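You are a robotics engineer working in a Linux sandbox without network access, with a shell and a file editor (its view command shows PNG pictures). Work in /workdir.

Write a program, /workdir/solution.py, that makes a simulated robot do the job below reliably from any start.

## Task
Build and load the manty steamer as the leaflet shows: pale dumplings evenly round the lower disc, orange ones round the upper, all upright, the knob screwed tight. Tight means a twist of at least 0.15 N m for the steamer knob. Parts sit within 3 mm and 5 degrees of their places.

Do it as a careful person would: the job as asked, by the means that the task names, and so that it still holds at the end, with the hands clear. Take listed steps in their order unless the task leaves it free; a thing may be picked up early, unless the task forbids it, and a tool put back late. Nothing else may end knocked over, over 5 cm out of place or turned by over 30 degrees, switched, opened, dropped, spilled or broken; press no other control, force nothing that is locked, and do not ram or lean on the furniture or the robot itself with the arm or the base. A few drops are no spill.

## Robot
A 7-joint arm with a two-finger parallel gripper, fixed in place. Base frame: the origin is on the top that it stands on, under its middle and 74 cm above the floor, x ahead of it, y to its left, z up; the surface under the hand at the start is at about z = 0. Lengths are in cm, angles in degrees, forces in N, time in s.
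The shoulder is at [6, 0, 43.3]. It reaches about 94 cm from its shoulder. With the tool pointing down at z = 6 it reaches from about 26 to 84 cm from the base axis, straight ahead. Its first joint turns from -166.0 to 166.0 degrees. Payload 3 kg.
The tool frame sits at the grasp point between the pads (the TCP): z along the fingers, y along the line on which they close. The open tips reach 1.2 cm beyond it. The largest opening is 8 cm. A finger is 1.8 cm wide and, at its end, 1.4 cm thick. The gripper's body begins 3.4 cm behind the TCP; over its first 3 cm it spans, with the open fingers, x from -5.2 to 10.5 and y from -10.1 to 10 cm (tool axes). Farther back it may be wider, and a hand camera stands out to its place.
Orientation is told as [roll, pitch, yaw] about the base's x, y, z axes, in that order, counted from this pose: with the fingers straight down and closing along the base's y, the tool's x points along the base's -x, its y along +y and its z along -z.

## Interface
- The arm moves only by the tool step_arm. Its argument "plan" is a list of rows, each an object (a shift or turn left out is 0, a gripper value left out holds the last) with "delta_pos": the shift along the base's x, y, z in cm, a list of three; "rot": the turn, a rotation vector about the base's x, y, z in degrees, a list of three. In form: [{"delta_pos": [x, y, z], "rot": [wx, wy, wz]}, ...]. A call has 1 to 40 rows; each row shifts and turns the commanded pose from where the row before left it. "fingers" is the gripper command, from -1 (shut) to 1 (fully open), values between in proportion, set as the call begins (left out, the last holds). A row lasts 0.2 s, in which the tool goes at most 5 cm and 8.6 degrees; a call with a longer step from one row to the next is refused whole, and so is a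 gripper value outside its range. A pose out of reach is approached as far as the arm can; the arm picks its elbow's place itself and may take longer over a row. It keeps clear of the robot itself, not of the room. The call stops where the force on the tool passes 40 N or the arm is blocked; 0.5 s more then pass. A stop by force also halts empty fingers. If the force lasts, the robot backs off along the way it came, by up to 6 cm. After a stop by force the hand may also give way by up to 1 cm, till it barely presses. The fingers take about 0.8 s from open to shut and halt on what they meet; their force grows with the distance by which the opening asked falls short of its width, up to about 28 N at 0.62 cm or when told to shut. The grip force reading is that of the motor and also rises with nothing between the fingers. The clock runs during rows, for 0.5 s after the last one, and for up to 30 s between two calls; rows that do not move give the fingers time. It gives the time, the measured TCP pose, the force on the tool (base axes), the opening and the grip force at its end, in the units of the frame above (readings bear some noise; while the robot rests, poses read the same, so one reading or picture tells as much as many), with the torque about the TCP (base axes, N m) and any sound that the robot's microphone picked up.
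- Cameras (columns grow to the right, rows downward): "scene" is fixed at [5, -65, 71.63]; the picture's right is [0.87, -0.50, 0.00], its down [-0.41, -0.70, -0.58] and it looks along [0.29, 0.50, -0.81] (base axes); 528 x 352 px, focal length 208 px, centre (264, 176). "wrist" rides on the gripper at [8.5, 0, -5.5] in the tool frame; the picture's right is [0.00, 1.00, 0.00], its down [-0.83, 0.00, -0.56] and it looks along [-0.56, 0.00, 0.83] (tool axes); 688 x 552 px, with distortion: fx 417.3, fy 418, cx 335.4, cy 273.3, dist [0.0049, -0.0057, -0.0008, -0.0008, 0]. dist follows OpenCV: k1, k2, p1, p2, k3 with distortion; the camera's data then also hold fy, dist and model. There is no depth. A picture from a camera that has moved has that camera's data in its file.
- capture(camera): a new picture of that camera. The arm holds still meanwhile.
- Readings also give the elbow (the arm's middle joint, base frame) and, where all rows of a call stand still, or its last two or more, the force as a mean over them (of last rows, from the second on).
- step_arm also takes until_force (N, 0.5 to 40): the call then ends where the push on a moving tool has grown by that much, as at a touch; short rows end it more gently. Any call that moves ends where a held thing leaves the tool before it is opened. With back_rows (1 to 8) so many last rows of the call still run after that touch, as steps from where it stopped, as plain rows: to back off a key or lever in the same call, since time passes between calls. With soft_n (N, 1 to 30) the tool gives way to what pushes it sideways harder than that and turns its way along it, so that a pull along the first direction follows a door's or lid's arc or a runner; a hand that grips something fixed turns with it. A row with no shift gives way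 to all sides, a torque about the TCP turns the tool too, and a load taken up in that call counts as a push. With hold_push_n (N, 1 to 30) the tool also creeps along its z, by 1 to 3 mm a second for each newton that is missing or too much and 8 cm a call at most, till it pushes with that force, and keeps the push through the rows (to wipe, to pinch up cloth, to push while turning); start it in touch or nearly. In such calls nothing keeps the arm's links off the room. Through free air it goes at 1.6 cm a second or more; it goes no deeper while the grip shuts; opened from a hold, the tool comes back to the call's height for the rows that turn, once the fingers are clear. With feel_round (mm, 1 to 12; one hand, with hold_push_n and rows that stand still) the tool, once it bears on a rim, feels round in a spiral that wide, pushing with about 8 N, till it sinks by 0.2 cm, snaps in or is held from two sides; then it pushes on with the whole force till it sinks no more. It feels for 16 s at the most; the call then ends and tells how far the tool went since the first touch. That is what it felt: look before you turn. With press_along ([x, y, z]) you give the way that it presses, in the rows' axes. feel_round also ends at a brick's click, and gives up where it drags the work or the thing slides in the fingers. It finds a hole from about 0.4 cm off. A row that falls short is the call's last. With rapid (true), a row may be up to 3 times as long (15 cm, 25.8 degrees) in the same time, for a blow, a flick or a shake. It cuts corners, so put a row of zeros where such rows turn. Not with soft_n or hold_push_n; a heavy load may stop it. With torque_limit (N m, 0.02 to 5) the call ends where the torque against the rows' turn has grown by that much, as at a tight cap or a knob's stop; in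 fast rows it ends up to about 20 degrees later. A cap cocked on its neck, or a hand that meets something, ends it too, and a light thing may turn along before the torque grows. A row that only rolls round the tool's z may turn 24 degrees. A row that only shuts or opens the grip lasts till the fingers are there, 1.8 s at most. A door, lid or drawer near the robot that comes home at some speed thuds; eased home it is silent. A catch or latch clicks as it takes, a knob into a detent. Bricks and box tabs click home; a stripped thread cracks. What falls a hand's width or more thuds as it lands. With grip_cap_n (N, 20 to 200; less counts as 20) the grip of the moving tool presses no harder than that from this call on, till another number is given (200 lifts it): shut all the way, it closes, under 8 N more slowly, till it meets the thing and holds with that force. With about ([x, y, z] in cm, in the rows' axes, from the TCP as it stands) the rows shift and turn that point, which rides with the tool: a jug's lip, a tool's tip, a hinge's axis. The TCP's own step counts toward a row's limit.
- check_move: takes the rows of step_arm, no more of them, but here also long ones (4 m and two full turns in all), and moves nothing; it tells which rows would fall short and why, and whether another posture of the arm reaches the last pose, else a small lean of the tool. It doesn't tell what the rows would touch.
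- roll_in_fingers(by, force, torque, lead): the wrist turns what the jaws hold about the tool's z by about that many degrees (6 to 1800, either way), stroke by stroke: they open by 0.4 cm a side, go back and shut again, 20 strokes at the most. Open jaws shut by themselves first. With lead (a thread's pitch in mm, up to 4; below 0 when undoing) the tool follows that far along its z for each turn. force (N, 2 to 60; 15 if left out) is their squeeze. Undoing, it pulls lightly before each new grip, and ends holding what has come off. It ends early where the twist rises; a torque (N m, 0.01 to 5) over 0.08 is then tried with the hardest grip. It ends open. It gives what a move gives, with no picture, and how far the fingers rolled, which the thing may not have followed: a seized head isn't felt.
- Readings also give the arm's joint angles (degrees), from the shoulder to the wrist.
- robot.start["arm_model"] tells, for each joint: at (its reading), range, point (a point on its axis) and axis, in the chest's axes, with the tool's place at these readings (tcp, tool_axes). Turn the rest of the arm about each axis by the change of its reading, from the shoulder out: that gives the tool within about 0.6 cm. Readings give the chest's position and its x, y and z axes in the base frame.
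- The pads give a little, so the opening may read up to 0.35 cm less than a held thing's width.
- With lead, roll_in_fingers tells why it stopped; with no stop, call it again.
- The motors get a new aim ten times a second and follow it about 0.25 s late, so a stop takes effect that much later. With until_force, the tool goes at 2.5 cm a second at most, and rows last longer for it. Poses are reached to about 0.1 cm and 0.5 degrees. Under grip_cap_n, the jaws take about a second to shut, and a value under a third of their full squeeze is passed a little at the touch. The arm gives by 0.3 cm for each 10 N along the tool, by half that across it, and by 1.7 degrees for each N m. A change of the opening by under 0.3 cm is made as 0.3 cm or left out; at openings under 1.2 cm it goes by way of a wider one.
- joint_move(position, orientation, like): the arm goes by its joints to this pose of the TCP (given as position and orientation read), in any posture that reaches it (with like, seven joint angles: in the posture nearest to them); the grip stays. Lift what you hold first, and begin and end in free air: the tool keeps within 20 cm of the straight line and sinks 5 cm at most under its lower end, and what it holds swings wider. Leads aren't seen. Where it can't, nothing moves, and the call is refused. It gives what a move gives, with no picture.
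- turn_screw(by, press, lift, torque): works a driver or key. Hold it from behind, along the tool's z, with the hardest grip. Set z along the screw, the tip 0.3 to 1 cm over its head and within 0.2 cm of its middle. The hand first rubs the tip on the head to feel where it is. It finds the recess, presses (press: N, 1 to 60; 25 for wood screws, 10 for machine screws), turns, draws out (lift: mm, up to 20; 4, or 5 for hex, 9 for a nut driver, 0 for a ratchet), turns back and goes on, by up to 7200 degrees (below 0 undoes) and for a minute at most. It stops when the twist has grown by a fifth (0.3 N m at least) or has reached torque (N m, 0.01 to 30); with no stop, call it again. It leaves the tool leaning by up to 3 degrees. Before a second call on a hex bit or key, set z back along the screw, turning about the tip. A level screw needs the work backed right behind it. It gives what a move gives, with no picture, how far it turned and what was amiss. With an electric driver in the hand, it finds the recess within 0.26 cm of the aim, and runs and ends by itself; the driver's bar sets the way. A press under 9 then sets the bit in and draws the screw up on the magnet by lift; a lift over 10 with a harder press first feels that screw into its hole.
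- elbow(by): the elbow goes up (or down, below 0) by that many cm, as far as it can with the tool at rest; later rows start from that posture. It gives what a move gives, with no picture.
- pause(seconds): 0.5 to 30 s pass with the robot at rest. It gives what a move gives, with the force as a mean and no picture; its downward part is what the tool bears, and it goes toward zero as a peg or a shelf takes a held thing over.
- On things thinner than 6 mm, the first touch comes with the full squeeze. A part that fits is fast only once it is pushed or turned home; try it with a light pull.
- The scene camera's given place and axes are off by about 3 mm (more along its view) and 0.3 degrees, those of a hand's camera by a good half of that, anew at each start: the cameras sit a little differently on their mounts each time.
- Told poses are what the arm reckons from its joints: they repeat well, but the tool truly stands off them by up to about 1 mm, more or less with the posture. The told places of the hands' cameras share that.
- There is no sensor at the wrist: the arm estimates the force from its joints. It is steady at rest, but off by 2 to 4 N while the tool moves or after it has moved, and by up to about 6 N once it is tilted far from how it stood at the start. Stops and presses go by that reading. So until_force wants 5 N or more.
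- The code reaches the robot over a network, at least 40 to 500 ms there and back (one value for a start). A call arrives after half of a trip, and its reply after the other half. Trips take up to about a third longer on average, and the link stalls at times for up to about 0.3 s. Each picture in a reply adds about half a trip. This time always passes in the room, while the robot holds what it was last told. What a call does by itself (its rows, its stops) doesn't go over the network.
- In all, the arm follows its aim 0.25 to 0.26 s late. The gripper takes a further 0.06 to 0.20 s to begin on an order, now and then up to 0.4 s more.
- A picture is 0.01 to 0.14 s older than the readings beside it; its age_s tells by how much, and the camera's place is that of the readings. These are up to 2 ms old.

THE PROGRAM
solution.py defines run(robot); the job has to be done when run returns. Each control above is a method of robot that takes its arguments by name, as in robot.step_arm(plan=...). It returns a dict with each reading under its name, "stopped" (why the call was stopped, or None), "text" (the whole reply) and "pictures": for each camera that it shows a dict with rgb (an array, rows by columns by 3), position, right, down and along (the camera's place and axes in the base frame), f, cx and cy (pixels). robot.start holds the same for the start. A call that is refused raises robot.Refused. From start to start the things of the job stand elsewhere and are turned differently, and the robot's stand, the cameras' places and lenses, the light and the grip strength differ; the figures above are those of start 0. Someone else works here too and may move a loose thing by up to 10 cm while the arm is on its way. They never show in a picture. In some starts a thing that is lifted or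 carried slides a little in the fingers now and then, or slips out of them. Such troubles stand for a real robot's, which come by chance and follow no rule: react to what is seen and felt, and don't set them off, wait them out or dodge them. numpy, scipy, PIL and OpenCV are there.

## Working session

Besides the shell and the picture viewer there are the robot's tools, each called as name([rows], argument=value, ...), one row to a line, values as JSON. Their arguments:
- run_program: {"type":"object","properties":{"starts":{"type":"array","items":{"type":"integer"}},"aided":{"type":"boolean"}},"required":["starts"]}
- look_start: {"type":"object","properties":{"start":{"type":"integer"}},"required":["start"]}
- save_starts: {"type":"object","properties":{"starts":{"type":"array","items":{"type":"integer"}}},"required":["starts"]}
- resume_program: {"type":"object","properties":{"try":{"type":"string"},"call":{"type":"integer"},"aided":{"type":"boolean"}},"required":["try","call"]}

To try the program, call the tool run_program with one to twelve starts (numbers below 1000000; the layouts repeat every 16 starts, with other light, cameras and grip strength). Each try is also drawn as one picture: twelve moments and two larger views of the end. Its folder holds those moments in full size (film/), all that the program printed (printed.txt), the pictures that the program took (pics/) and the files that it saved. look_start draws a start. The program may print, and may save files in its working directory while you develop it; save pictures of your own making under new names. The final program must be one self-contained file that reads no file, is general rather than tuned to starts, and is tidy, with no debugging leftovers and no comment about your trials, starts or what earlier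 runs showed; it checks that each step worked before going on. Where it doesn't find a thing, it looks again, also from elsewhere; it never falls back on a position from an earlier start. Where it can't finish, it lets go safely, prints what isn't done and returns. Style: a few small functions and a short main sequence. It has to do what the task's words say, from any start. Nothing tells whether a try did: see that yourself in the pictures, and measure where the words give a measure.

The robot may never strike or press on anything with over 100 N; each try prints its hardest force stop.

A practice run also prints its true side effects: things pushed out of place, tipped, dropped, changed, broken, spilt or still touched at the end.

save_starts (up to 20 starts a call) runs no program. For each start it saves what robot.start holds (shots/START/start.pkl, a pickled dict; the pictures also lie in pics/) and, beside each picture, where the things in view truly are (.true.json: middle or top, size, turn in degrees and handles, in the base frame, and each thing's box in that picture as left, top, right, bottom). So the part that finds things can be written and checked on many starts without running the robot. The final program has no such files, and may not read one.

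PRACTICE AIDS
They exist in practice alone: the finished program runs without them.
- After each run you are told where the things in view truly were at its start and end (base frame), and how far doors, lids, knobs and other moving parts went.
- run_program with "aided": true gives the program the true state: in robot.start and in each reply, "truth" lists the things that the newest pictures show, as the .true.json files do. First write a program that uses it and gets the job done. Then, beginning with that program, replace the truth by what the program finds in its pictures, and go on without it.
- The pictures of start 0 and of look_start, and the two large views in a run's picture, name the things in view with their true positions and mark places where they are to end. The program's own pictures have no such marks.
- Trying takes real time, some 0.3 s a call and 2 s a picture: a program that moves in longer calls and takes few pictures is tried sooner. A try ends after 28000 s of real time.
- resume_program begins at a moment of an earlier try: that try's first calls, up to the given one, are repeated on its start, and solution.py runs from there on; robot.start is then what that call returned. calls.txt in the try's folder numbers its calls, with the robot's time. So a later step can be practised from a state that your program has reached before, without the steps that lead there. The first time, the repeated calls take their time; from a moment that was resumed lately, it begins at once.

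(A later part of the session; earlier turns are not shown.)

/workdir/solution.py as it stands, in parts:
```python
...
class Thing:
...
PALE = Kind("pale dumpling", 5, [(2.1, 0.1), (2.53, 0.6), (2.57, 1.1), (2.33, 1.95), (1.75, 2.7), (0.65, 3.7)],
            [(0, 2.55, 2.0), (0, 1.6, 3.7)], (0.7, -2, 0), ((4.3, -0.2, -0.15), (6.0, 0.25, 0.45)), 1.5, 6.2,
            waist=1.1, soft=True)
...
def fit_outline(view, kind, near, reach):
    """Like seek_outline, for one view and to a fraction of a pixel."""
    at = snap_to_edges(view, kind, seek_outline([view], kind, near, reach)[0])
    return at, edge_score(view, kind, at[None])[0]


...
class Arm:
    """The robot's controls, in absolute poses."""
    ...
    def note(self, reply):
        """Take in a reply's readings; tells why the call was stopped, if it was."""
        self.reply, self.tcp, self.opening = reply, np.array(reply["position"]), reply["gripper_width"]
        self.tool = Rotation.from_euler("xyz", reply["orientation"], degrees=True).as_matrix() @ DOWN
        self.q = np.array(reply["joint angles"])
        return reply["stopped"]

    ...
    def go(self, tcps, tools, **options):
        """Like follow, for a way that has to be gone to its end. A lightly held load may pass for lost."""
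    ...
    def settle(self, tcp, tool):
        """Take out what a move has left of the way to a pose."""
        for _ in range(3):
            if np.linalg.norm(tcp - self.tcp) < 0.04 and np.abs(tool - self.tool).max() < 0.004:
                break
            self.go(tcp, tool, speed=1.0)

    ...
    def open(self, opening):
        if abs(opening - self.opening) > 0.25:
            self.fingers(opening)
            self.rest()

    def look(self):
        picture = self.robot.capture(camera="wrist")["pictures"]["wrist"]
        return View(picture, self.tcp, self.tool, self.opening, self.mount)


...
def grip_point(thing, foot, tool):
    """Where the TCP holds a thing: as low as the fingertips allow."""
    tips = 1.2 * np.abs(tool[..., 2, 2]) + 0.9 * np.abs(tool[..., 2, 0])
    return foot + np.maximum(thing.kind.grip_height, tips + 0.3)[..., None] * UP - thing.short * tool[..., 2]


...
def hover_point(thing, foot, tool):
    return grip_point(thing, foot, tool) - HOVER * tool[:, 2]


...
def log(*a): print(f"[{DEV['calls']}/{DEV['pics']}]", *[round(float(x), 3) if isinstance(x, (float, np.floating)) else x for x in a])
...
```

```bash
cd /workdir && for s in 883 657 7 430 770 1109; do echo == $s; grep -E 'JAW BAD| jaw ' runs/067_start$s/printed.txt | cut -c1-170; done
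```

```text
== 883
[181/45]      JAW BAD 5.27 (5.32, 0.1) (5.02, 0.3) (5.02, 0.4) (5.02, 0.2) (4.16, 7.7)
[206/46]      jaw 5.22 (5.24, 0.1) (4.96, 0.2) (4.96, 0.1) (4.96, 0.4) (4.7, 1.3) (4.68, 0.9) (4.68, 0.6) (4.68, 1.3) (4.68, 1.4)
[252/49]      JAW BAD 5.27 (5.28, 0.0) (5.0, 0.5) (5.0, 0.7) (5.0, 0.7) (4.36, 1.7)
[270/50]      JAW BAD 5.22 (5.18, 0.0) (4.88, 0.8) (4.88, 0.7) (4.88, 0.2) (4.7, 0.2) (4.2, 11.2)
[342/69]      JAW BAD 5.27 (5.3, 0.1) (5.0, 0.2) (5.0, 0.2) (5.0, 0.2) (4.12, 7.3)
[359/70]      JAW BAD 5.22 (5.16, 0.0) (4.86, 0.5) (4.86, 0.2) (4.86, 0.5) (4.02, 8.9)
[384/71]      jaw 5.18 (5.2, 0.1) (4.92, 1.1) (4.92, 0.3) (4.92, 0.3) (4.66, 1.4) (4.66, 0.9) (4.66, 1.0) (4.66, 0.6) (4.66, 0.8)
[437/74]      jaw 5.27 (5.26, 0.1) (4.98, 0.3) (4.96, 0.2) (4.96, 0.6) (4.64, 1.7) (4.64, 1.8) (4.64, 1.3) (4.64, 1.2) (4.64, 1.7)
[484/77]      JAW BAD 5.27 (5.3, 0.2) (5.02, 0.7) (5.0, 0.2) (5.0, 0.8) (4.16, 7.3)
[502/78]      JAW BAD 5.22 (5.22, 0.1) (4.94, 0.5) (4.92, 0.9) (4.92, 0.5) (4.6, 1.7) (4.18, 10.8)
[525/79]      jaw 5.18 (5.14, 0.0) (4.88, 1.2) (4.88, 0.3) (4.88, 0.5) (4.62, 1.1) (4.62, 1.5) (4.62, 1.9) (4.62, 1.4) (4.62, 1.4)
[580/82]      jaw 5.27 (5.3, 0.2) (5.02, 0.1) (5.02, 0.2) (5.02, 0.3) (4.76, 1.1) (4.76, 1.0) (4.76, 1.0) (4.76, 1.1) (4.76, 1.4)
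[627/85]      JAW BAD 5.27 (5.28, 0.1) (5.0, 1.1) (5.0, 0.7) (5.0, 0.7) (4.2, 10.7)
[652/86]      jaw 5.22 (5.22, 0.1) (4.96, 0.9) (4.94, 0.5) (4.94, 0.6) (4.72, 2.1) (4.68, 1.1) (4.68, 2.1) (4.68, 1.2) (4.68, 1.5)
[709/89]      jaw 5.27 (5.4, 0.1) (5.8, 0.1) (5.28, 0.1) (5.0, 0.2) (5.0, 0.4) (5.0, 0.4) (4.76, 1.1) (4.74, 1.2) (4.74, 1.8)
[811/99]      jaw 5.27 (5.24, 0.1) (4.96, 0.8) (4.96, 0.9) (4.98, 1.3) (4.74, 2.2) (4.74, 2.1) (4.74, 0.7) (4.72, 1.6) (4.72, 1.0)
[866/102]      jaw 5.27 (5.3, 0.1) (5.02, 0.6) (5.02, 1.2) (5.02, 0.4) (4.7, 1.9) (4.68, 1.9) (4.68, 1.6) (4.68, 1.3) (4.68, 1.4)
[915/105]      JAW BAD 5.27 (5.4, 0.0) (5.8, 0.1) (5.28, 0.2) (5.0, 0.3) (5.0, 0.8) (5.0, 0.7) (4.18, 8.7)
[942/106]      jaw 5.22 (5.12, 0.1) (5.72, 0.1) (5.22, 0.0) (4.94, 0.4) (4.94, 1.0) (4.94, 0.5) (4.68, 1.0) (4.68, 1.3) (4.68, 1.5)
[998/109]      jaw 5.27 (5.4, 0.1) (5.8, 0.1) (5.32, 0.0) (5.04, 1.0) (5.04, 0.7) (5.04, 0.7) (4.78, 0.9) (4.78, 1.4) (4.78, 0.9)
[1054/112]      jaw 5.27 (5.28, 0.0) (5.0, 0.5) (5.0, 0.7) (5.0, 1.0) (4.74, 0.1) (4.78, 1.5) (4.78, 1.2) (4.78, 1.5) (4.78, 1.3)
[1111/115]      JAW BAD 5.27 (5.42, 0.2) (5.72, 0.1) (5.32, 0.1) (5.06, 1.5) (5.06, 0.7) (5.06, 1.3) (4.82, 1.7) (4.82, 1.6) (4.82, 1.4)
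[1129/116]      JAW BAD 5.22 (5.24, 0.2) (4.98, 1.0) (4.96, 0.8) (4.96, 0.8) (4.56, 2.7) (4.16, 6.1)
[1154/117]      jaw 5.18 (5.2, 0.0) (4.92, 0.9) (4.92, 1.0) (4.94, 1.2) (4.68, 1.4) (4.68, 0.9) (4.68, 1.1) (4.68, 1.4) (4.68, 0.9)
== 657
[113/25]      jaw 5.27 (5.44, 0.0) (5.76, 0.1) (5.25, 0.1) (4.96, 0.5) (4.96, 0.8) (4.96, 0.1) (4.74, 1.5) (4.74, 1.0) (4.74, 1.1)
[160/28]      JAW BAD 5.27 (5.28, 0.1) (4.99, 0.3) (5.02, 0.1) (5.02, 0.6) (4.26, 9.6)
[187/29]      jaw 5.22 (5.38, 0.1) (5.7, 0.0) (5.18, 0.1) (4.9, 0.6) (4.9, 0.5) (4.9, 0.1) (4.7, 1.9) (4.67, 2.0) (4.67, 1.7)
[241/32]      jaw 5.27 (5.25, 0.1) (4.96, 0.4) (4.96, 0.2) (4.96, 0.6) (4.7, 1.2) (4.7, 0.7) (4.7, 0.9) (4.7, 0.5) (4.7, 1.5)
[295/35]      JAW BAD 5.27 (5.28, 0.1) (4.99, 0.0) (4.99, 0.0) (4.99, 0.0) (4.74, 1.5) (4.74, 0.8) (4.74, 1.2) (4.74, 0.3) (4.74, 1.0)
[322/36]      jaw 5.22 (5.12, 0.1) (5.73, 0.1) (5.22, 0.0) (4.93, 0.5) (4.93, 0.0) (4.93, 0.1) (4.67, 1.1) (4.67, 0.6) (4.67, 0.4)
[378/39]      jaw 5.27 (5.31, 0.1) (5.06, 0.6) (5.02, 0.4) (5.02, 0.4) (4.8, 1.8) (4.77, 1.2) (4.77, 1.1) (4.77, 0.6) (4.77, 1.6)
[430/41]      JAW BAD 5.27 (5.25, 0.1) (4.99, 1.0) (4.99, 0.3) (4.99, 0.2) (4.8, 0.5) (4.8, 0.8) (4.8, 0.7) (4.8, 1.0) (4.8, 0.3)
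[447/42]      JAW BAD 5.22 (5.18, 0.0) (4.93, 0.7) (4.93, 0.4) (4.93, 0.6) (4.16, 8.6)
[469/43]      jaw 5.18 (5.22, 0.0) (4.96, 0.8) (4.93, 0.5) (4.93, 0.9) (4.7, 1.9) (4.7, 1.4) (4.7, 0.9) (4.7, 1.0) (4.7, 1.0)
[562/53]      jaw 5.27 (5.28, 0.1) (5.02, 0.4) (5.02, 0.3) (5.02, 0.7) (4.8, 1.7) (4.77, 0.9) (4.77, 0.9) (4.77, 1.5) (4.77, 1.4)
[615/56]      JAW BAD 5.27 (5.31, 0.0) (5.02, 0.5) (5.06, 0.2) (5.06, 0.0) (4.86, 0.5) (4.86, 1.1) (4.86, 0.4) (4.86, 0.9) (4.86, 0.5)
[631/57]      JAW BAD 5.22 (5.38, 0.0) (5.66, 0.1) (5.18, 0.1) (4.38, 8.8)
[646/58]      JAW BAD 5.18 (5.12, 0.9) (4.9, 0.8) (4.93, 1.4) (4.93, 0.3) (4.19, 9.3)
[671/59]      jaw 5.18 (5.12, 0.1) (4.86, 0.8) (4.86, 0.9) (4.86, 1.1) (4.64, 2.0) (4.64, 1.6) (4.64, 1.7) (4.64, 1.4) (4.64, 1.8)
[716/62]      JAW BAD 5.27 (5.31, 0.1) (5.06, 0.7) (5.06, 1.0) (5.06, 1.6) (4.58, 0.6)
[743/63]      jaw 5.22 (5.15, 0.2) (5.73, 0.0) (5.25, 0.1) (4.96, 0.6) (4.96, 0.7) (4.96, 0.9) (4.74, 1.3) (4.74, 1.4) (4.74, 1.4)
[798/66]      jaw 5.27 (5.44, 0.2) (5.76, 0.0) (5.25, 0.1) (4.96, 0.5) (4.96, 0.9) (4.96, 0.5) (4.7, 0.8) (4.74, 0.8) (4.74, 1.3)
[872/69]      jaw 5.27 (5.31, 0.0) (5.02, 0.0) (5.02, 0.9) (5.02, 0.6) (4.77, 1.2) (4.77, 1.0) (4.77, 1.6) (4.77, 0.8) (4.77, 0.7)
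[927/72]      jaw 5.27 (5.28, 0.1) (4.99, 0.3) (4.99, 0.3) (4.99, 0.8) (4.77, 2.2) (4.74, 1.5) (4.74, 0.7) (4.74, 1.2) (4.74, 1.3)
[978/75]      jaw 5.27 (5.28, 0.0) (5.02, 0.8) (5.02, 0.6) (5.02, 1.0) (4.8, 1.9) (4.77, 0.8) (4.77, 1.6) (4.77, 1.6) (4.77, 1.1)
== 7
[122/26]      jaw 5.27 (5.33, 0.1) (5.81, 0.0) (5.33, 0.1) (5.81, 0.0) (5.33, 0.1) (5.81, 0.1) (5.33, 0.1) (5.03, 0.2) (5.03, 0.8)
[169/29]      JAW BAD 5.27 (5.22, 0.0) (4.96, 0.7) (4.96, 0.3) (4.96, 0.8) (4.25, 0.1)
[194/30]      jaw 5.22 (5.22, 0.1) (4.96, 0.5) (4.96, 0.4) (4.96, 0.1) (4.77, 1.1) (4.77, 1.3) (4.77, 1.1) (4.77, 1.2) (4.77, 1.2)
[241/33]      JAW BAD 5.27 (5.18, 0.0) (5.77, 0.0) (5.25, 0.0) (5.0, 0.4) (5.0, 0.2) (5.0, 0.1) (4.18, 8.4)
[264/34]      jaw 5.22 (5.18, 0.0) (4.88, 0.5) (4.88, 0.2) (4.88, 0.1) (4.66, 1.3) (4.66, 1.2) (4.66, 1.8) (4.66, 1.2) (4.66, 1.2)
[311/37]      JAW BAD 5.27 (5.22, 0.0) (4.92, 0.0) (4.92, 0.4) (4.92, 0.6) (4.11, 9.4)
[325/38]      JAW BAD 5.22 (5.25, 0.0) (4.96, 0.0) (4.96, 0.5) (4.96, 0.6) (4.11, 7.8)
[347/39]      jaw 5.18 (5.14, 0.0) (4.85, 0.3) (4.85, 0.1) (4.85, 1.4) (4.62, 1.5) (4.59, 0.8) (4.59, 0.9) (4.62, 1.3) (4.59, 1.0)
[402/42]      JAW BAD 5.27 (5.25, 0.1) (5.0, 0.2) (5.0, 0.4) (5.0, 0.5) (4.77, 0.0) (4.81, 1.0) (4.81, 0.6) (4.81, 1.1) (4.81, 0.4)
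[424/43]      JAW BAD 5.22 (5.22, 0.0) (4.96, 0.4) (4.96, 0.5) (4.96, 0.3) (4.77, 0.8) (4.77, 0.4) (4.77, 0.8) (4.77, 1.2) (4.77, 0.9)
[448/44]      jaw 5.18 (5.18, 0.0) (4.88, 0.0) (4.88, 0.5) (4.88, 0.0) (4.62, 0.7) (4.62, 1.0) (4.62, 1.0) (4.62, 1.1) (4.62, 1.2)
[543/54]      jaw 5.27 (5.25, 0.1) (5.0, 0.5) (4.96, 0.4) (4.96, 0.5) (4.74, 1.5) (4.74, 1.8) (4.74, 1.4) (4.74, 1.2) (4.74, 1.5)
[599/57]      jaw 5.27 (5.25, 0.0) (4.96, 0.1) (4.96, 0.8) (4.96, 0.3) (4.74, 1.1) (4.7, 1.2) (4.7, 1.8) (4.7, 1.1) (4.7, 1.4)
[654/60]      jaw 5.27 (5.22, 0.0) (4.96, 0.5) (4.96, 0.7) (4.96, 0.4) (4.7, 1.4) (4.7, 1.6) (4.7, 1.4) (4.7, 1.4) (4.7, 2.0)
[710/63]      jaw 5.27 (5.29, 0.1) (5.0, 0.3) (5.0, 0.2) (5.0, 0.8) (4.77, 1.8) (4.74, 1.3) (4.74, 1.0) (4.74, 1.0) (4.74, 1.0)
[765/66]      jaw 5.27 (5.25, 0.0) (5.0, 0.5) (5.0, 0.2) (5.0, 0.3) (4.74, 1.7) (4.74, 1.5) (4.74, 1.2) (4.74, 1.5) (4.74, 0.9)
[817/69]      jaw 5.27 (5.22, 0.1) (4.96, 1.1) (4.96, 1.2) (4.96, 1.0) (4.74, 1.4) (4.74, 1.5) (4.74, 1.6) (4.74, 1.7) (4.74, 1.5)
== 430
[112/25]      JAW BAD 5.27 (5.29, 0.1) (5.0, 0.5) (5.0, 0.2) (5.0, 0.7) (4.79, 0.7) (4.82, 0.9) (4.82, 1.1) (4.82, 1.6) (4.82, 0.8)
[137/26]      jaw 5.22 (5.22, 0.0) (4.97, 1.2) (4.93, 0.7) (4.93, 0.2) (4.61, 2.2) (4.61, 2.4) (4.61, 2.0) (4.61, 2.1) (4.61, 1.9)
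[188/29]      JAW BAD 5.27 (5.47, 0.1) (5.8, 0.2) (5.29, 0.1) (5.0, 0.4) (5.0, 0.5) (5.0, 0.3) (4.39, 16.3)
[213/30]      jaw 5.22 (5.26, 0.1) (4.97, 0.2) (4.97, 0.3) (4.97, 0.2) (4.72, 1.3) (4.72, 1.3) (4.72, 1.2) (4.72, 1.5) (4.72, 1.2)
[271/33]      JAW BAD 5.27 (5.4, 0.1) (5.8, 0.1) (5.29, 0.0) (5.0, 0.0) (5.0, 0.6) (5.0, 0.1) (4.61, 3.3) (4.82, 1.1) (4.82, 0.9)
[296/34]      jaw 5.22 (5.18, 0.0) (4.9, 0.5) (4.9, 0.3) (4.9, 0.2) (4.57, 1.8) (4.54, 1.8) (4.54, 1.5) (4.54, 1.4) (4.54, 1.6)
[352/37]      jaw 5.27 (5.15, 0.1) (5.76, 0.1) (5.26, 0.1) (4.97, 0.7) (4.97, 0.6) (4.97, 0.5) (4.64, 2.1) (4.64, 1.7) (4.64, 0.9)
[405/40]      jaw 5.27 (5.22, 0.1) (4.93, 0.3) (4.93, 0.2) (4.93, 0.3) (4.68, 0.7) (4.64, 1.7) (4.64, 2.0) (4.64, 2.1) (4.64, 1.2)
[502/50]      jaw 5.27 (5.22, 0.9) (4.97, 0.7) (4.97, 1.1) (4.97, 0.9) (4.72, 1.7) (4.72, 1.4) (4.72, 1.9) (4.72, 1.8) (4.72, 1.3)
[554/53]      jaw 5.27 (5.26, 0.1) (5.0, 1.7) (5.0, 1.1) (5.0, 1.5) (4.75, 1.5) (4.72, 1.0) (4.75, 0.6) (4.75, 1.6) (4.75, 1.5)
[606/56]      JAW BAD 5.27 (5.18, 0.0) (5.8, 0.1) (5.29, 0.1) (5.0, 1.2) (5.0, 0.9) (5.0, 0.5) (4.57, 3.2) (4.79, 0.4) (4.79, 1.0)
[629/57]      jaw 5.22 (5.26, 0.1) (5.0, 1.1) (5.0, 1.5) (5.0, 1.3) (4.75, 2.2) (4.75, 1.7) (4.75, 2.4) (4.75, 1.9) (4.75, 2.5)
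[685/60]      JAW BAD 5.27 (5.29, 0.1) (5.0, 0.1) (5.0, 0.4) (5.0, 0.5) (4.75, 1.4) (4.82, 0.7) (4.82, 1.3) (4.82, 1.4) (4.82, 1.4)
[710/61]      jaw 5.22 (5.22, 0.1) (4.97, 0.2) (4.97, 0.9) (4.97, 0.9) (4.72, 1.5) (4.72, 1.3) (4.72, 1.3) (4.72, 1.0) (4.72, 2.1)
[766/64]      jaw 5.27 (5.26, 0.1) (4.97, 0.9) (4.97, 0.2) (4.97, 1.2) (4.75, 1.7) (4.72, 0.9) (4.72, 1.4) (4.72, 1.3) (4.72, 1.2)
[820/67]      jaw 5.27 (5.26, 0.1) (4.97, 0.4) (4.97, 0.7) (4.97, 0.8) (4.61, 1.2) (4.64, 1.9) (4.64, 2.0) (4.64, 1.8) (4.61, 1.4)
== 770
[104/25]      JAW BAD 5.27 (5.16, 0.1) (5.76, 0.0) (5.28, 0.0) (4.99, 0.3) (4.99, 0.1) (4.99, 0.0) (4.51, 1.3)
[129/26]      jaw 5.22 (5.23, 0.1) (4.94, 0.9) (4.92, 0.6) (4.92, 0.6) (4.68, 1.0) (4.68, 1.6) (4.68, 1.3) (4.68, 1.6) (4.68, 1.3)
[204/42]      JAW BAD 5.27 (5.47, 0.1) (5.76, 0.2) (5.28, 0.1) (4.99, 0.5) (4.99, 0.7) (4.99, 0.7) (4.15, 9.5)
[229/43]      jaw 5.22 (5.26, 0.1) (4.99, 0.6) (4.97, 0.7) (4.97, 0.7) (4.73, 1.3) (4.73, 1.8) (4.73, 1.1) (4.73, 1.3) (4.73, 1.2)
[282/46]      jaw 5.27 (5.21, 0.0) (4.92, 1.0) (4.92, 0.2) (4.92, 1.1) (4.68, 1.4) (4.68, 1.7) (4.68, 1.4) (4.68, 1.2) (4.68, 1.0)
[338/49]      jaw 5.27 (5.16, 0.0) (5.76, 0.0) (5.28, 0.1) (4.97, 0.7) (4.97, 0.4) (4.97, 0.2) (4.7, 0.3) (4.7, 0.8) (4.7, 1.4)
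[383/52]      JAW BAD 5.27 (5.28, 0.1) (4.99, 0.2) (4.99, 0.2) (4.99, 0.1) (4.18, 10.3)
[408/53]      jaw 5.22 (5.18, 0.0) (4.9, 0.3) (4.9, 0.1) (4.9, 0.5) (4.66, 1.0) (4.63, 1.0) (4.63, 0.8) (4.63, 1.5) (4.63, 0.8)
[466/56]      jaw 5.27 (5.16, 0.1) (5.76, 0.1) (5.28, 0.0) (4.99, 0.8) (4.99, 0.4) (4.99, 0.3) (4.73, 1.4) (4.73, 1.2) (4.73, 1.1)
[517/58]      jaw 5.27 (5.23, 0.0) (4.94, 0.8) (4.94, 0.2) (4.94, 0.3) (4.68, 0.9) (4.68, 1.3) (4.68, 1.6) (4.68, 1.6) (4.68, 1.0)
[618/68]      jaw 5.27 (5.18, 0.1) (5.78, 0.1) (5.28, 0.1) (5.02, 0.7) (5.02, 1.0) (5.02, 0.5) (4.75, 1.1) (4.75, 1.5) (4.75, 1.0)
[672/71]      jaw 5.27 (5.26, 0.0) (4.99, 0.6) (4.99, 0.8) (4.97, 0.2) (4.73, 1.4) (4.73, 1.1) (4.73, 1.4) (4.73, 1.0) (4.73, 1.3)
[721/74]      JAW BAD 5.27 (5.5, 0.0) (5.78, 0.1) (5.28, 0.0) (5.02, 1.3) (5.02, 0.0) (5.02, 0.4) (4.15, 8.9)
[746/75]      jaw 5.22 (5.23, 0.0) (4.94, 1.0) (4.94, 0.1) (4.94, 0.6) (4.68, 1.1) (4.68, 1.4) (4.68, 1.6) (4.68, 1.0) (4.68, 1.2)
[804/78]      jaw 5.27 (5.16, 0.1) (5.76, 0.1) (5.28, 0.0) (4.99, 0.9) (4.99, 0.9) (4.99, 1.3) (4.75, 0.9) (4.75, 1.6) (4.75, 1.0)
[851/81]      JAW BAD 5.27 (5.26, 0.1) (4.99, 1.0) (4.99, 0.9) (4.99, 1.2) (4.18, 9.7)
[876/82]      jaw 5.22 (5.18, 0.0) (4.92, 0.8) (4.92, 0.4) (4.92, 1.1) (4.68, 1.8) (4.68, 1.3) (4.68, 1.7) (4.68, 0.9) (4.68, 1.5)
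[930/85]      jaw 5.27 (5.16, 0.1) (5.76, 0.1) (5.28, 0.0) (5.02, 1.2) (5.02, 1.2) (5.02, 1.0) (4.75, 2.0) (4.75, 1.3) (4.75, 1.5)
== 1109
[116/25]      JAW BAD 5.27 (5.33, 0.0) (5.8, 0.0) (5.33, 0.0) (5.8, 0.0) (5.33, 0.1) (5.8, 0.1) (5.33, 0.0) (5.0, 0.8) (5.0, 0.6)
[139/26]      jaw 5.22 (5.18, 0.1) (4.9, 0.3) (4.9, 0.3) (4.9, 0.3) (4.64, 1.5) (4.64, 1.1) (4.64, 1.1) (4.64, 1.5) (4.64, 0.7)
[193/29]      jaw 5.27 (5.29, 0.1) (5.0, 0.3) (5.0, 0.3) (5.0, 1.1) (4.64, 2.0) (4.64, 1.6) (4.64, 1.1) (4.64, 1.2) (4.64, 1.3)
[246/32]      jaw 5.27 (5.26, 0.1) (4.97, 0.4) (4.97, 0.7) (4.97, 0.4) (4.64, 2.1) (4.64, 2.0) (4.64, 1.9) (4.64, 2.0) (4.64, 1.0)
[301/35]      jaw 5.27 (5.29, 0.1) (5.0, 0.7) (5.0, 0.9) (5.0, 0.6) (4.64, 2.2) (4.64, 1.3) (4.64, 2.3) (4.64, 1.2) (4.64, 2.3)
[357/38]      JAW BAD 5.27 (5.26, 0.1) (4.97, 0.1) (4.97, 0.1) (4.97, 0.1) (4.68, 1.8) (4.75, 1.0) (4.75, 0.3) (4.75, 0.8) (4.75, 1.0)
[382/39]      jaw 5.22 (5.26, 0.1) (4.97, 0.5) (4.97, 0.2) (4.97, 0.3) (4.68, 1.4) (4.68, 0.5) (4.68, 0.3) (4.68, 1.0) (4.68, 0.6)
[483/50]      jaw 5.27 (5.22, 0.0) (4.97, 0.2) (4.97, 0.7) (4.97, 0.8) (4.72, 1.7) (4.72, 1.1) (4.72, 1.5) (4.72, 1.0) (4.72, 1.7)
[544/53]      JAW BAD 5.27 (5.33, 0.0) (5.83, 0.1) (5.33, 0.2) (5.83, 0.0) (5.33, 0.1) (5.83, 0.0) (5.33, 0.1) (5.04, 0.5) (5.04, 1.1)
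[569/54]      jaw 5.22 (5.22, 0.1) (4.97, 0.4) (4.97, 0.5) (4.97, 0.7) (4.72, 1.4) (4.72, 1.2) (4.72, 1.4) (4.72, 1.1) (4.72, 1.0)
[624/57]      jaw 5.27 (5.29, 0.0) (5.04, 1.0) (5.04, 0.8) (5.0, 0.0) (4.68, 1.5) (4.68, 1.2) (4.68, 1.3) (4.68, 1.2) (4.68, 1.0)
[679/60]      JAW BAD 5.27 (5.29, 0.0) (5.0, 1.1) (5.0, 0.6) (5.0, 0.5) (4.75, 2.5) (4.82, 0.5) (4.82, 0.6) (4.82, 0.6) (4.82, 0.6)
[704/61]      jaw 5.22 (5.22, 0.1) (4.93, 0.6) (4.93, 0.5) (4.93, 0.9) (4.61, 1.8) (4.57, 1.4) (4.57, 1.4) (4.57, 1.6) (4.57, 2.0)
[757/64]      jaw 5.27 (5.26, 0.0) (5.0, 1.6) (5.0, 1.2) (5.0, 0.9) (4.64, 2.3) (4.64, 1.6) (4.64, 1.6) (4.64, 1.8) (4.64, 1.7)
[811/67]      jaw 5.27 (5.26, 0.0) (4.97, 0.8) (4.97, 1.3) (4.97, 0.7) (4.64, 1.6) (4.64, 1.8) (4.64, 1.3) (4.64, 2.1) (4.64, 1.8)
```

```bash
cd /workdir && grep -v '^$' runs/067_start883/printed.txt | sed -n '3,22p' | cut -c1-200; echo; grep -v '^$' runs/067_start770/printed.txt | sed -n '10,30p' | cut -c1-220
```

```text
[43/16] route disc [22.92 33.13  0.  ] [54.04 24.22  2.2 ] t56 h-15>-60 l22 0.0
[46/17]   seen stand [54.   24.13  0.  ] change 0.099 err [0.1  0.03 0.  ] [  0. -28.]
[52/18]   seen disc [22.89 33.03  0.  ] change 0.111 err [-0.01 -0.07  0.  ] [ 0. -2.]
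[63/19] in hand [-0.1  -0.02  0.02] [-0.  0.  1.]
[66/20] in hand [-0.03  0.05  0.06] [-0. -0.  1.]
[70/21] in hand [-0.02  0.1   0.07] [-0. -0.  1.]
[74/22] in hand [0.01 0.02 0.08] [-0. -0.  1.]
[78/23] in hand [-0.06  0.08  0.06] [ 0. -0.  1.]
[82/24] in hand [-0.04  0.1   0.05] [ 0. -0.  1.]
[85/24] SETBACK the disc won't line up with the rod
Setback: the disc won't line up with the rod
[119/36] found [] [('stan', 54.1, 24.2, 0.0), ('disc', 22.9, 33.1, 0.0), ('disc', 82.3, 35.7, 0.0), ('knob', 58.3, 8.3, 0.0), ('oran', 71.4, 9.3, 1.2), ('oran', 77.4, 15.0, 1.2), ('oran', 85.8, 12.6, 
[121/36] route disc [22.95 33.14  0.  ] [54.08 24.16  2.2 ] t56 h-8>-52 l22 0.0
[124/37]   seen stand [54.06 24.14  0.  ] change 0.029 err [0.16 0.04 0.  ] [  0. -28.]
[130/38]   seen disc [22.88 33.07  0.  ] change 0.098 err [-0.02 -0.03  0.  ] [ 0. -1.]
[140/39] in hand [-0.02 -0.03  0.09] [-0.01  0.    1.  ]
[143/40] in hand [ 0.   -0.04  0.1 ] [-0.01  0.01  1.  ]
[147/41] in hand [-0.01  0.02  0.1 ] [-0.  0.  1.]
[151/42] in hand [-0.    0.02  0.11] [-0.  0.  1.]
[157/43]   seen disc [54.03 24.14  2.2 ] change 0.026 err [0.03 0.04 0.  ] [  0. -46.]

[78/23]   seen disc [52.94 27.07  2.2 ] change 0.067 err [0.04 0.07 0.  ] [  0. -19.]
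[84/24]   seen disc [52.94 26.98  2.2 ] change 0.088 err [ 0.04 -0.02  0.  ] [  0. -19.]
[84/24] RING pale dumpling [31.23 24.07 26.44 32.19 38.75] []
[87/24] route pale dumpling [35.48 -0.5   1.2 ] [46.78 27.63  2.55] t-10 h-105>-8 l8 0.0
[92/25]   seen pale dumpling [35.48 -0.62  1.2 ] change 0.116 err [0.08 0.08 0.  ] [ 0. 98.]
[97/25]       > step_arm None ['out of reach, approached as far as the arm can: row 1 (row 1: joint 3, 7 at its end (1 is at the shoulder); short by 0.3 cm and 1.0 degrees)'] 
[104/25]      JAW BAD 5.27 (5.16, 0.1) (5.76, 0.0) (5.28, 0.0) (4.99, 0.3) (4.99, 0.1) (4.99, 0.0) (4.51, 1.3)
[111/26]   seen pale dumpling [35.62 -0.65  1.2 ] change 0.143 err [0.02 0.05 0.  ] [ 0. 97.]
[113/26]       > step_arm None ['out of reach, approached as far as the arm can: row 8 (row 8: joint 3, 7 at its end (1 is at the shoulder); short by 0.5 cm and 0.0 degrees)'] 
[129/26]      holds 1.3 4.68
[129/26]      jaw 5.22 (5.23, 0.1) (4.94, 0.9) (4.92, 0.6) (4.92, 0.6) (4.68, 1.0) (4.68, 1.6) (4.68, 1.3) (4.68, 1.6) (4.68, 1.3)
[136/26]      holds 1.1 4.68
[138/26]       > step_arm None ['out of reach, approached as far as the arm can: row 28 (row 28: joint 3 at its end (1 is at the shoulder); short by 1.1 cm and 1.0 degrees)'] 
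[138/26] SETBACK the arm fell short
Setback: the arm fell short
[144/26]      holds 1.267 4.68
[155/27]   seen disc [52.94 27.    2.2 ] change 0.019 err [ 0.04 -0.    0.  ] [  0. -19.]
[180/39] found [] [('disc', 77.1, 37.4, 0.0), ('knob', 48.5, 7.5, 0.0), ('oran', 75.4, 11.3, 1.2), ('oran', 82.0, 6.0, 1.2), ('oran', 83.6, 14.3, 1.2), ('oran', 90.1, 9.4, 1.2), ('oran', 73.8, 3.2, 1.2), ('pale', 22.7, 7
[183/40] INSPECT pale dumpling [35.78 -0.75  1.2 ] 0.0 0.0 [35.8 -0.7  1.2  0.  97. ]
[187/41]   seen disc [52.93 27.02  2.2 ] change 0.029 err [0.03 0.02 0.  ] [  0. -19.]
[187/41] RING pale dumpling [31.23 23.99 26.51 38.78 32.23] []
```

```bash
cd /workdir && for i in 11 12 13 14 15 16 17; do echo "--- exp$i"; cat exp$i.py | cut -c1-190 | head -40; done | head -230
```

```text
--- exp11

def _run(robot):
    arm, table = Arm(robot), Table()
    rng = np.random.default_rng(int(abs(arm.tcp[1]) * 1000))
    def knob_truth():
        for v in DEV['views'][::-1][:12]:
            for t in v['truth']:
                if 'knob' in t['name']: return t['centre'], t['tilt']
    drops = fails = 0
    while fails < 3:
        try:
            take_stock(arm, table)
            k = table.all(KNOB)[0]
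            log('STATE', k.kind.lean, k.kind.toward, k.at, 'truth', knob_truth())
            right_knob(arm, table)
            fails = 0
            log('AFTER', k.kind.lean, k.at, 'truth', truth(KNOB, k.at))
            if drops == 5: return
            route = find_route(arm, table, [(k, p) for p in table.free_places(arm.model.shoulder)], (0,), 8.0)
            pick(arm, route); carry(arm, route)
            arm.go(route.goal + rng.uniform(8, 20) * UP, turn(rng.normal(0, 4, 3)) @ arm.tool)
            drops += 1
            log('DROP', arm.tcp)
            arm.open(8.0); arm.load = None; arm.rest()
        except (Setback, robot.Refused) as e:
            log('SETBACK', e); clear_hand(arm); fails += 1
--- exp12

def _run(robot):
    G = globals(); arm, table = Arm(robot), Table()
    take_stock(arm, table)
    nothing = lambda *a, **k: None
    for n in 'view_from_above locate_steamer locate carry lower_on_rod let_go fit_disc log_held see_held_disc sight_rod'.split(): G[n] = nothing
    def pick(arm, route):
        log('POSE', np.int32(arm.q)); arm.load = route.thing; return np.zeros(3)
    def set_down(arm, goal): arm.load.at = goal
    G.update(pick=pick, set_down=set_down, line_up_disc=lambda arm, over: over, fit_outline=lambda v, k, at, r: (at, 1))
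    arm.look = arm.settle = nothing
    for name, step, *details in STEPS[:-1]:
        if step is not right_knob: step(arm, table, *details)
    log('DONE')
--- exp13

def _run(robot):
    log(list(robot.start))
    arm = Arm(robot); log(arm.model.low, arm.model.high)
    show(arm, 'start'); log(arm.tcp)
    rise(arm); show(arm, 'risen'); log(arm.tcp, arm.reply['orientation'])
    view_from_above(arm, np.array([52.7, 25.6, 0]), 18); show(arm, 'view')
--- exp14

def _run(robot):
    arm = Arm(robot)
    def tell(tag):
        arm.look()
        T = [t for t in DEV['truth'] if 'meat dumpling' == t['name'] and span(np.array(t['centre']) - arm.tcp) < 12]
        log(tag, arm.tcp, arm.opening, arm.reply['grasp_force'], [(t['centre'], t['tilt']) for t in T])
    tell('now')
    d = -2.5 * arm.tool[:, 2] + UP
    for k in range(8):
        arm.note(robot.step_arm(plan=[{'delta_pos': (d / 8).tolist()}])); tell('lift')
    for k in range(3):
        arm.rest(); tell('rest')
--- exp15

def _run(robot):
    arm = Arm(robot)
    for n in range(REP):
        arm.fingers(WIDTH, cap=20); r = [(arm.opening, arm.reply['grasp_force'])]
        for k in range(RESTS):
            arm.rest(); r.append((arm.opening, arm.reply['grasp_force']))
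        arm.fingers(6.2); arm.rest(); log(*r)
    arm.move(arm.tcp - 7 * arm.tool[:, 2]); arm.look()
--- exp16

def _run(robot):
    arm = Arm(robot)
    here = np.array([29.0, 0.5, 1.2])
    def tell(tag):
        arm.look()
        T = [t for t in DEV['truth'] if 'meat dumpling' == t['name'] and span(np.array(t['centre']) - here) < 14]
        log(tag, arm.tcp, arm.opening, arm.reply['grasp_force'], [(t['centre'], t['tilt']) for t in T])
    tool = attitude(0, 0)
    arm.open(6.2)
    travel(arm, here + 10 * UP, tool); tell('over')
    grip = here + 2.7 * UP
    arm.go(grip, tool, speed=1); arm.settle(grip, tool); tell('at')
    hold_softly(arm); tell('held')
    for k in range(1, 11):
        arm.follow([grip + [0.8 * k, 0, -0.1 * k]], [tool], speed=0.5); tell('roll')
    arm.open(6.2); tell('open')
    arm.move(arm.tcp + 7 * UP); tell('up')
--- exp17

def _run(robot):
    arm, table = Arm(robot), Table()
    take_stock(arm, table)
    rng = np.random.default_rng(int(arm.tcp[0] * 1000) % 1000)
    def cmd(w, cap=20):
        t = arm.reply['clock']
        arm.note(robot.r.step_arm(plan=[{}], fingers=w / 4 - 1, grip_cap_n=cap)); return (arm.opening, arm.reply['grasp_force'], round(arm.reply['clock'] - t, 2))
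    def rest():
        arm.note(robot.r.step_arm(plan=[{}])); return (arm.opening, arm.reply['grasp_force'])
    V = dict(a=(6.2, 4.68), b=(6.2, 4.62), c=(6.2, 4.75), d=(5.45, 4.68), e=(5.25, 4.68), f=(5.8, 4.68), g=(7.0, 4.68), h=(6.6, 4.68))
    for thing in table.all(PALE) + table.all(ORANGE):
        if not 24 < span(thing.at) < 82: continue
        route = next(plan_routes(arm.model, table, thing, thing.at + [.1, 0, 0], (-20, -10, 0, 10, 20, 30, 40), 5), None)
        if route is None: continue
        tool0 = route.tools[0]
        try:
            arm.open(6.2)
            travel(arm, hover_point(thing, thing.at, tool0), tool0)
            need, events = True, 0
            for k in np.concatenate([rng.permutation(list(V)) for _ in range(4)]):
                if need:
                    arm.open(6.2)
                    arm.go(hover_point(thing, thing.at, tool0), tool0)
                    locate(arm.look(), thing)
                start, goal = V[k]
                r = [cmd(start)]
                tool = turn(rng.uniform(-8, 8) * UP) @ tool0
                grip = grip_point(thing, thing.at, tool) + rng.normal(0, .03, 3)
                arm.follow([grip], [tool], speed=1.5)
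                r += [cmd(goal), rest(), rest()]
                need = max(x[1] for x in r) > 3.6 or min(x[0] for x in r) < goal - .22
                log('TRY', k, thing.kind.name[:4], int(need), events, *r)
                events += need
                cmd(6.2)
            arm.go(hover_point(thing, thing.at, tool0), tool0)
            log('EVENTS', thing.kind.name, thing.at, events)
        except Setback as e:
            log('SETBACK', e); arm.open(6.2); arm.move(arm.tcp - 7 * arm.tool[:, 2])
```

```bash
cd /workdir && grep -n -E "roll_in_fingers|grip_cap_n" exp*.py e[0-9].py lib0.py dev.py | cut -c1-220; grep -n -E "seen pale|route pale" runs/067_start883/printed.txt | head -8; sed -n '160,182p' runs/067_start883/calls.txt | tr '\n' ';'
```

```text
exp17.py:8:        arm.note(robot.r.step_arm(plan=[{}], fingers=w / 4 - 1, grip_cap_n=cap)); return (arm.opening, arm.reply['grasp_force'], round(arm.reply['clock'] - t, 2))
exp2.py:9:        arm.note(robot.r.step_arm(plan=plan, fingers=w / 4 - 1, grip_cap_n=cap)); return (arm.opening, arm.reply['grasp_force'])
exp7.py:6:        arm.note(robot.r.step_arm(plan=[{}], fingers=w / 4 - 1, grip_cap_n=cap)); return (arm.opening, arm.reply['grasp_force'])
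25:[166/44] route pale dumpling [35.91  6.48  1.2 ] [47.95 25.1   2.55] t-10 h112>-8 l8 0.0
26:[171/45]   seen pale dumpling [35.77  6.49  1.2 ] change 0.144 err [ 0.07 -0.11  0.  ] [ 0. 91.]
28:[188/46]   seen pale dumpling [35.64  6.69  1.2 ] change 0.242 err [ 0.04 -0.11  0.  ] [ 0. 98.]
36:[235/48]   seen pale dumpling [47.97 25.01  2.55] change 0.055 err [-0.03  0.01  0.05] [  0. -22.]
38:[238/48] route pale dumpling [32.69 14.08  1.2 ] [51.21 18.6   2.55] t-10 h172>68 l8 0.0
39:[243/49]   seen pale dumpling [32.56 14.03  1.2 ] change 0.136 err [ 0.06 -0.07  0.  ] [   0. -169.]
41:[259/50]   seen pale dumpling [32.39 13.98  1.2 ] change 0.18 err [ 0.09 -0.02  0.  ] [   0. -173.]
49:[324/68]   seen pale dumpling [47.98 25.    2.55] change 0.073 err [-0.02  0.    0.05] [  0. -22.]
160 290.9 s step_arm;161 292.8 s joint_move;162 295.3 s step_arm;163 295.4 s capture;164 298.8 s step_arm;165 302.3 s joint_move;166 302.4 s check_move;167 303.5 s step_arm;168 304.3 s step_arm;169 305.0 s joint_move;170 308.2 s step_arm;171 308.2 s capture;172 309.6 s step_arm;173 312.1 s step_arm;174 313.4 s step_arm;175 314.5 s step_arm;176 315.7 s step_arm;177 316.7 s step_arm;178 318.0 s step_arm;179 318.7 s step_arm;180 319.5 s step_arm;181 320.5 s step_arm;182 321.4 s step_arm;
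```

```bash
cd /workdir && cat exp2.py | cut -c1-200; cat exp7.py | cut -c1-200; cat exp1.py | cut -c1-200 | head -40
```

```text
def setup(robot):
    arm, table = Arm(robot), Table()
    views = survey(arm, table); table.map_tall_things(views); calibrate(arm, table)
    return arm, table
def _run(robot):
    arm, table = setup(robot)
    rng = np.random.default_rng(int(arm.tcp[0] * 1000) % 1000)
    def cmd(w, cap=20, plan=[{}]):
        arm.note(robot.r.step_arm(plan=plan, fingers=w / 4 - 1, grip_cap_n=cap)); return (arm.opening, arm.reply['grasp_force'])
    def by(d): return cmd(arm.opening - d)
    def rest():
        arm.note(robot.r.step_arm(plan=[{}])); return (arm.opening, arm.reply['grasp_force'])
    S = {
        'P': lambda: [cmd(5.15), by(0.2)],
        'Q': lambda: [cmd(5.15), by(0.2), rest(), by(0.2)],
        'R': lambda: [cmd(5.3), by(0.22), rest(), by(0.22)],
        'D': lambda: [cmd(5.15), cmd(4.8)],
        'S': lambda: [cmd(5.25), cmd(4.75)],
        'T': lambda: [cmd(5.15), by(0.13)],
        'U': lambda: [cmd(5.15), by(0.27)],
    }
    for thing in table.all(PALE) + table.all(ORANGE):
        if not 24 < span(thing.at) < 80: continue
        route = plan_route(arm.model, table, thing, thing.at + [.1, 0, 0], (-20, -10, 0, 10, 20, 30, 40), 5)
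        if route is None: continue
        tool = route.take
        arm.open(6.2)
        travel(arm, grip_point(thing, thing.at, tool) - HOVER * tool[:, 2], tool, route.posture)
        need = True
        for k in rng.permutation(list(S)):
            if need:
                arm.move(grip_point(thing, thing.at, tool) - HOVER * tool[:, 2], tool)
                try: locate(arm.look(), thing)
                except Setback: break
                grip = grip_point(thing, thing.at, tool)
                arm.move(grip, tool, speed=1); arm.move(grip, tool)
            r = S[k]()
            for _ in range(3):
                if r[-1][1] > 7 or r[-1][0] < 4.4: break
                r.append(rest())
            need = max(f for _, f in r) > 3.5 or min(w for w, _ in r) < 4.45
            log('TRY', k, thing.kind.name[:4], int(need), *r)
            cmd(6.2); rest()
        arm.move(arm.tcp - HOVER * tool[:, 2], tool)
def _run(robot):
    arm, table = Arm(robot), Table()
    views = survey(arm, table); table.make_maps(views); calibrate(arm, table)
    rng = np.random.default_rng(int(arm.tcp[0] * 1000) % 1000)
    def cmd(w, cap=20):
        arm.note(robot.r.step_arm(plan=[{}], fingers=w / 4 - 1, grip_cap_n=cap)); return (arm.opening, arm.reply['grasp_force'])
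    def rest():
        arm.note(robot.r.step_arm(plan=[{}])); return (arm.opening, arm.reply['grasp_force'])
    V = dict(a=(5.22, .21, 20), b=(5.22, .16, 20), c=(5.22, .21, 200), d=(5.33, .21, 20), e=(5.41, .21, 20), f=(5.33, .16, 20))
    for thing in table.all(PALE) + table.all(ORANGE):
        if not 24 < span(thing.at) < 82: continue
        route = next(plan_routes(arm.model, table, thing, thing.at + [.1, 0, 0], (-20, -10, 0, 10, 20, 30, 40), 5), None)
        if route is None: continue
        tool0 = route.tools[0]
        try:
            arm.open(6.2)
            travel(arm, hover_point(thing, thing.at, tool0), tool0, route.posture)
            need, events = True, 0
            for k in np.concatenate([rng.permutation(list(V)) for _ in range(5)]):
                if need:
                    arm.go(hover_point(thing, thing.at, tool0), tool0)
                    locate(arm.look(), thing)
                tool = turn(rng.uniform(-8, 8) * UP) @ tool0
                grip = grip_point(thing, thing.at, tool) + rng.normal(0, .03, 3)
                arm.follow([grip], [tool], speed=1.5)
                brim, less, cap = V[k]
                r = [cmd(brim, cap)]
                for _ in range(2):
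                    before = arm.opening
                    r.append(cmd(before - less, cap))
                    need = r[-1][1] > 3 or r[-1][0] < before - .42
                    if need: break
                    r.append(rest())
                    need = r[-1][1] > 3 or r[-1][0] < before - .42
                    if need: break
                r.append(cmd(6.2 if need else 5.9))
                log('TRY', k, thing.kind.name[:4], int(need), *r)
                events += need
            arm.go(hover_point(thing, thing.at, tool0), tool0)
            log('EVENTS', thing.kind.name, thing.at, events)
        except Setback as e:
            log('SETBACK', e); arm.open(6.2); arm.move(arm.tcp - 7 * arm.tool[:, 2])
def _run(robot):
    arm = Arm(robot)
    g = np.array([56.6, -18.8, 14])
    def st(tag):
        M = arm.reply['moment']; arm.look(); log(tag, arm.reply['stopped'], 'yaw', arm.reply['orientation'][2], 'Mz', M[2], 'g', arm.reply['grasp_force'], 'knob', [(t['name'][8:], t['yaw']) for t in D
    st('begin')
    arm.fingers(0, cap=200); arm.rest(); st('closed')
    for k in range(6):
        arm.note(robot.step_arm(plan=[{'rot': [0, 0, 2 if k < 4 else 12]}, {}, {}])); st('undo')
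    for k in range(28):
        arm.note(robot.step_arm(plan=[{'rot': [0, 0, -2.5]}, {}, {}])); st('do')
    arm.open(5.6); st('open')
```

```bash
cd /workdir && cat > exp21.py <<'EOF'

def _run(robot):
    arm = Arm(robot); rng = np.random.default_rng(1)
    grip, tool = arm.tcp.copy(), arm.tool.copy()
    thing = Thing(PALE, np.array([35.77, 6.49, 1.2]))
    def cmd(w, plan=[{}], **k):
        t = arm.reply['clock']
        arm.note(robot.r.step_arm(plan=plan, fingers=w / 4 - 1, grip_cap_n=20, **k)); return (arm.opening, arm.reply['grasp_force'], round(arm.reply['clock'] - t, 2))
    def rest():
        arm.note(robot.r.step_arm(plan=[{}])); return (arm.opening, arm.reply['grasp_force'])
    wig = [{'delta_pos': [0, 0, .02]}, {'delta_pos': [0, 0, -.02]}] * 2
    V = dict(a=dict(), b=dict(plan=[{}] * 4), c=dict(plan=wig), d=dict(plan=wig, until_force=20), e=dict(plan=wig, rapid=True))
    need = False
    for k in np.concatenate([rng.permutation(list(V)) for _ in range(14)]):
        if need:
            arm.open(6.2); arm.go(hover_point(thing, thing.at, tool), tool)
            thing.at = fit_outline(arm.look(), PALE, thing.at, 1.0)[0]
            grip = grip_point(thing, thing.at, tool); arm.go(grip, tool, speed=1.5); arm.settle(grip, tool)
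        r = [cmd(5.22)]
        r.append(cmd(arm.opening - .21)); rest()
        before = arm.opening
        r += [cmd(before - .21, **V[k]), rest()]
        need = max(x[1] for x in r) > 3.6 or min(x[0] for x in r) < before - .47
        log('TRY', k, int(need), *r)
        cmd(6.0)
    arm.go(hover_point(thing, thing.at, tool), tool)
EOF
cat src/[a-z]_*.py exp21.py > solution.py
```

```text
(no output)
```

resume_program(try="067_start883", call=174, aided=true)

```text
start 883: the program ran to its end; ended at 763 s after 452 calls; force stops 0; side effects: none; picture: runs/068_start883/film.png
truly, at the start (base frame, cm): steamer stand middle [53.9, 24.1, 7.4], turned -28.0 degrees; steamer disc middle [22.9, 33.1, 2.8], turned -2.0 degrees; meat dumpling middle [18.6, 9.1, 3.1], turned -9.0 degrees; meat dumpling middle [27.0, 7.6, 3.1], turned 41.0 degrees; meat dumpling middle [35.7, 6.6, 3.1], turned 91.0 degrees; meat dumpling middle [23.9, 15.5, 3.1], turned 141.0 degrees; meat dumpling middle [32.5, 14.1, 3.1], turned -169.0 degrees; steamer disc middle [81.9, 35.5, 2.8], turned 14.0 degrees; pumpkin dumpling middle [71.1, 9.3, 2.8], turned -16.0 degrees; pumpkin dumpling middle [79.3, 6.8, 2.8], turned 34.0 degrees; pumpkin dumpling middle [87.7, 4.7, 2.8], turned 84.0 degrees; pumpkin dumpling middle [77.1, 15.0, 2.8], turned 134.0 degrees; pumpkin dumpling middle [85.5, 12.5, 2.8], turned -176.0 degrees; steamer knob middle [58.1, 8.3, 1.9], turned -9.0 degrees; meat dumpling board middle [27.6, 11.2, 0.6], turned -9.0 degrees; pumpkin dumpling board middle [80.3, 10.3, 0.6], turned -16.0 degrees
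truly, at the end (base frame, cm): steamer stand middle [54.0, 24.1, 7.4], turned -28.0 degrees; steamer disc middle [54.0, 24.1, 5.0], turned -46.0 degrees; meat dumpling middle [19.8, 8.9, 3.1], turned -7.0 degrees; meat dumpling middle [28.3, 7.7, 3.1], turned 43.0 degrees; meat dumpling middle [35.3, 6.6, 3.1], turned 97.0 degrees; meat dumpling middle [25.0, 15.5, 3.1], turned 143.0 degrees; meat dumpling middle [33.6, 14.3, 3.1], turned -167.0 degrees; steamer disc middle [81.9, 35.5, 2.8], turned 14.0 degrees; pumpkin dumpling middle [71.1, 9.3, 2.8], turned -16.0 degrees; pumpkin dumpling middle [79.3, 6.8, 2.8], turned 34.0 degrees; pumpkin dumpling middle [87.7, 4.7, 2.8], turned 84.0 degrees; pumpkin dumpling middle [77.1, 15.0, 2.8], turned 134.0 degrees; pumpkin dumpling middle [85.5, 12.5, 2.8], turned -176.0 degrees; steamer knob middle [58.1, 8.3, 1.9], turned -9.0 degrees; meat dumpling board middle [28.9, 11.3, 0.6], turned -7.0 degrees
```

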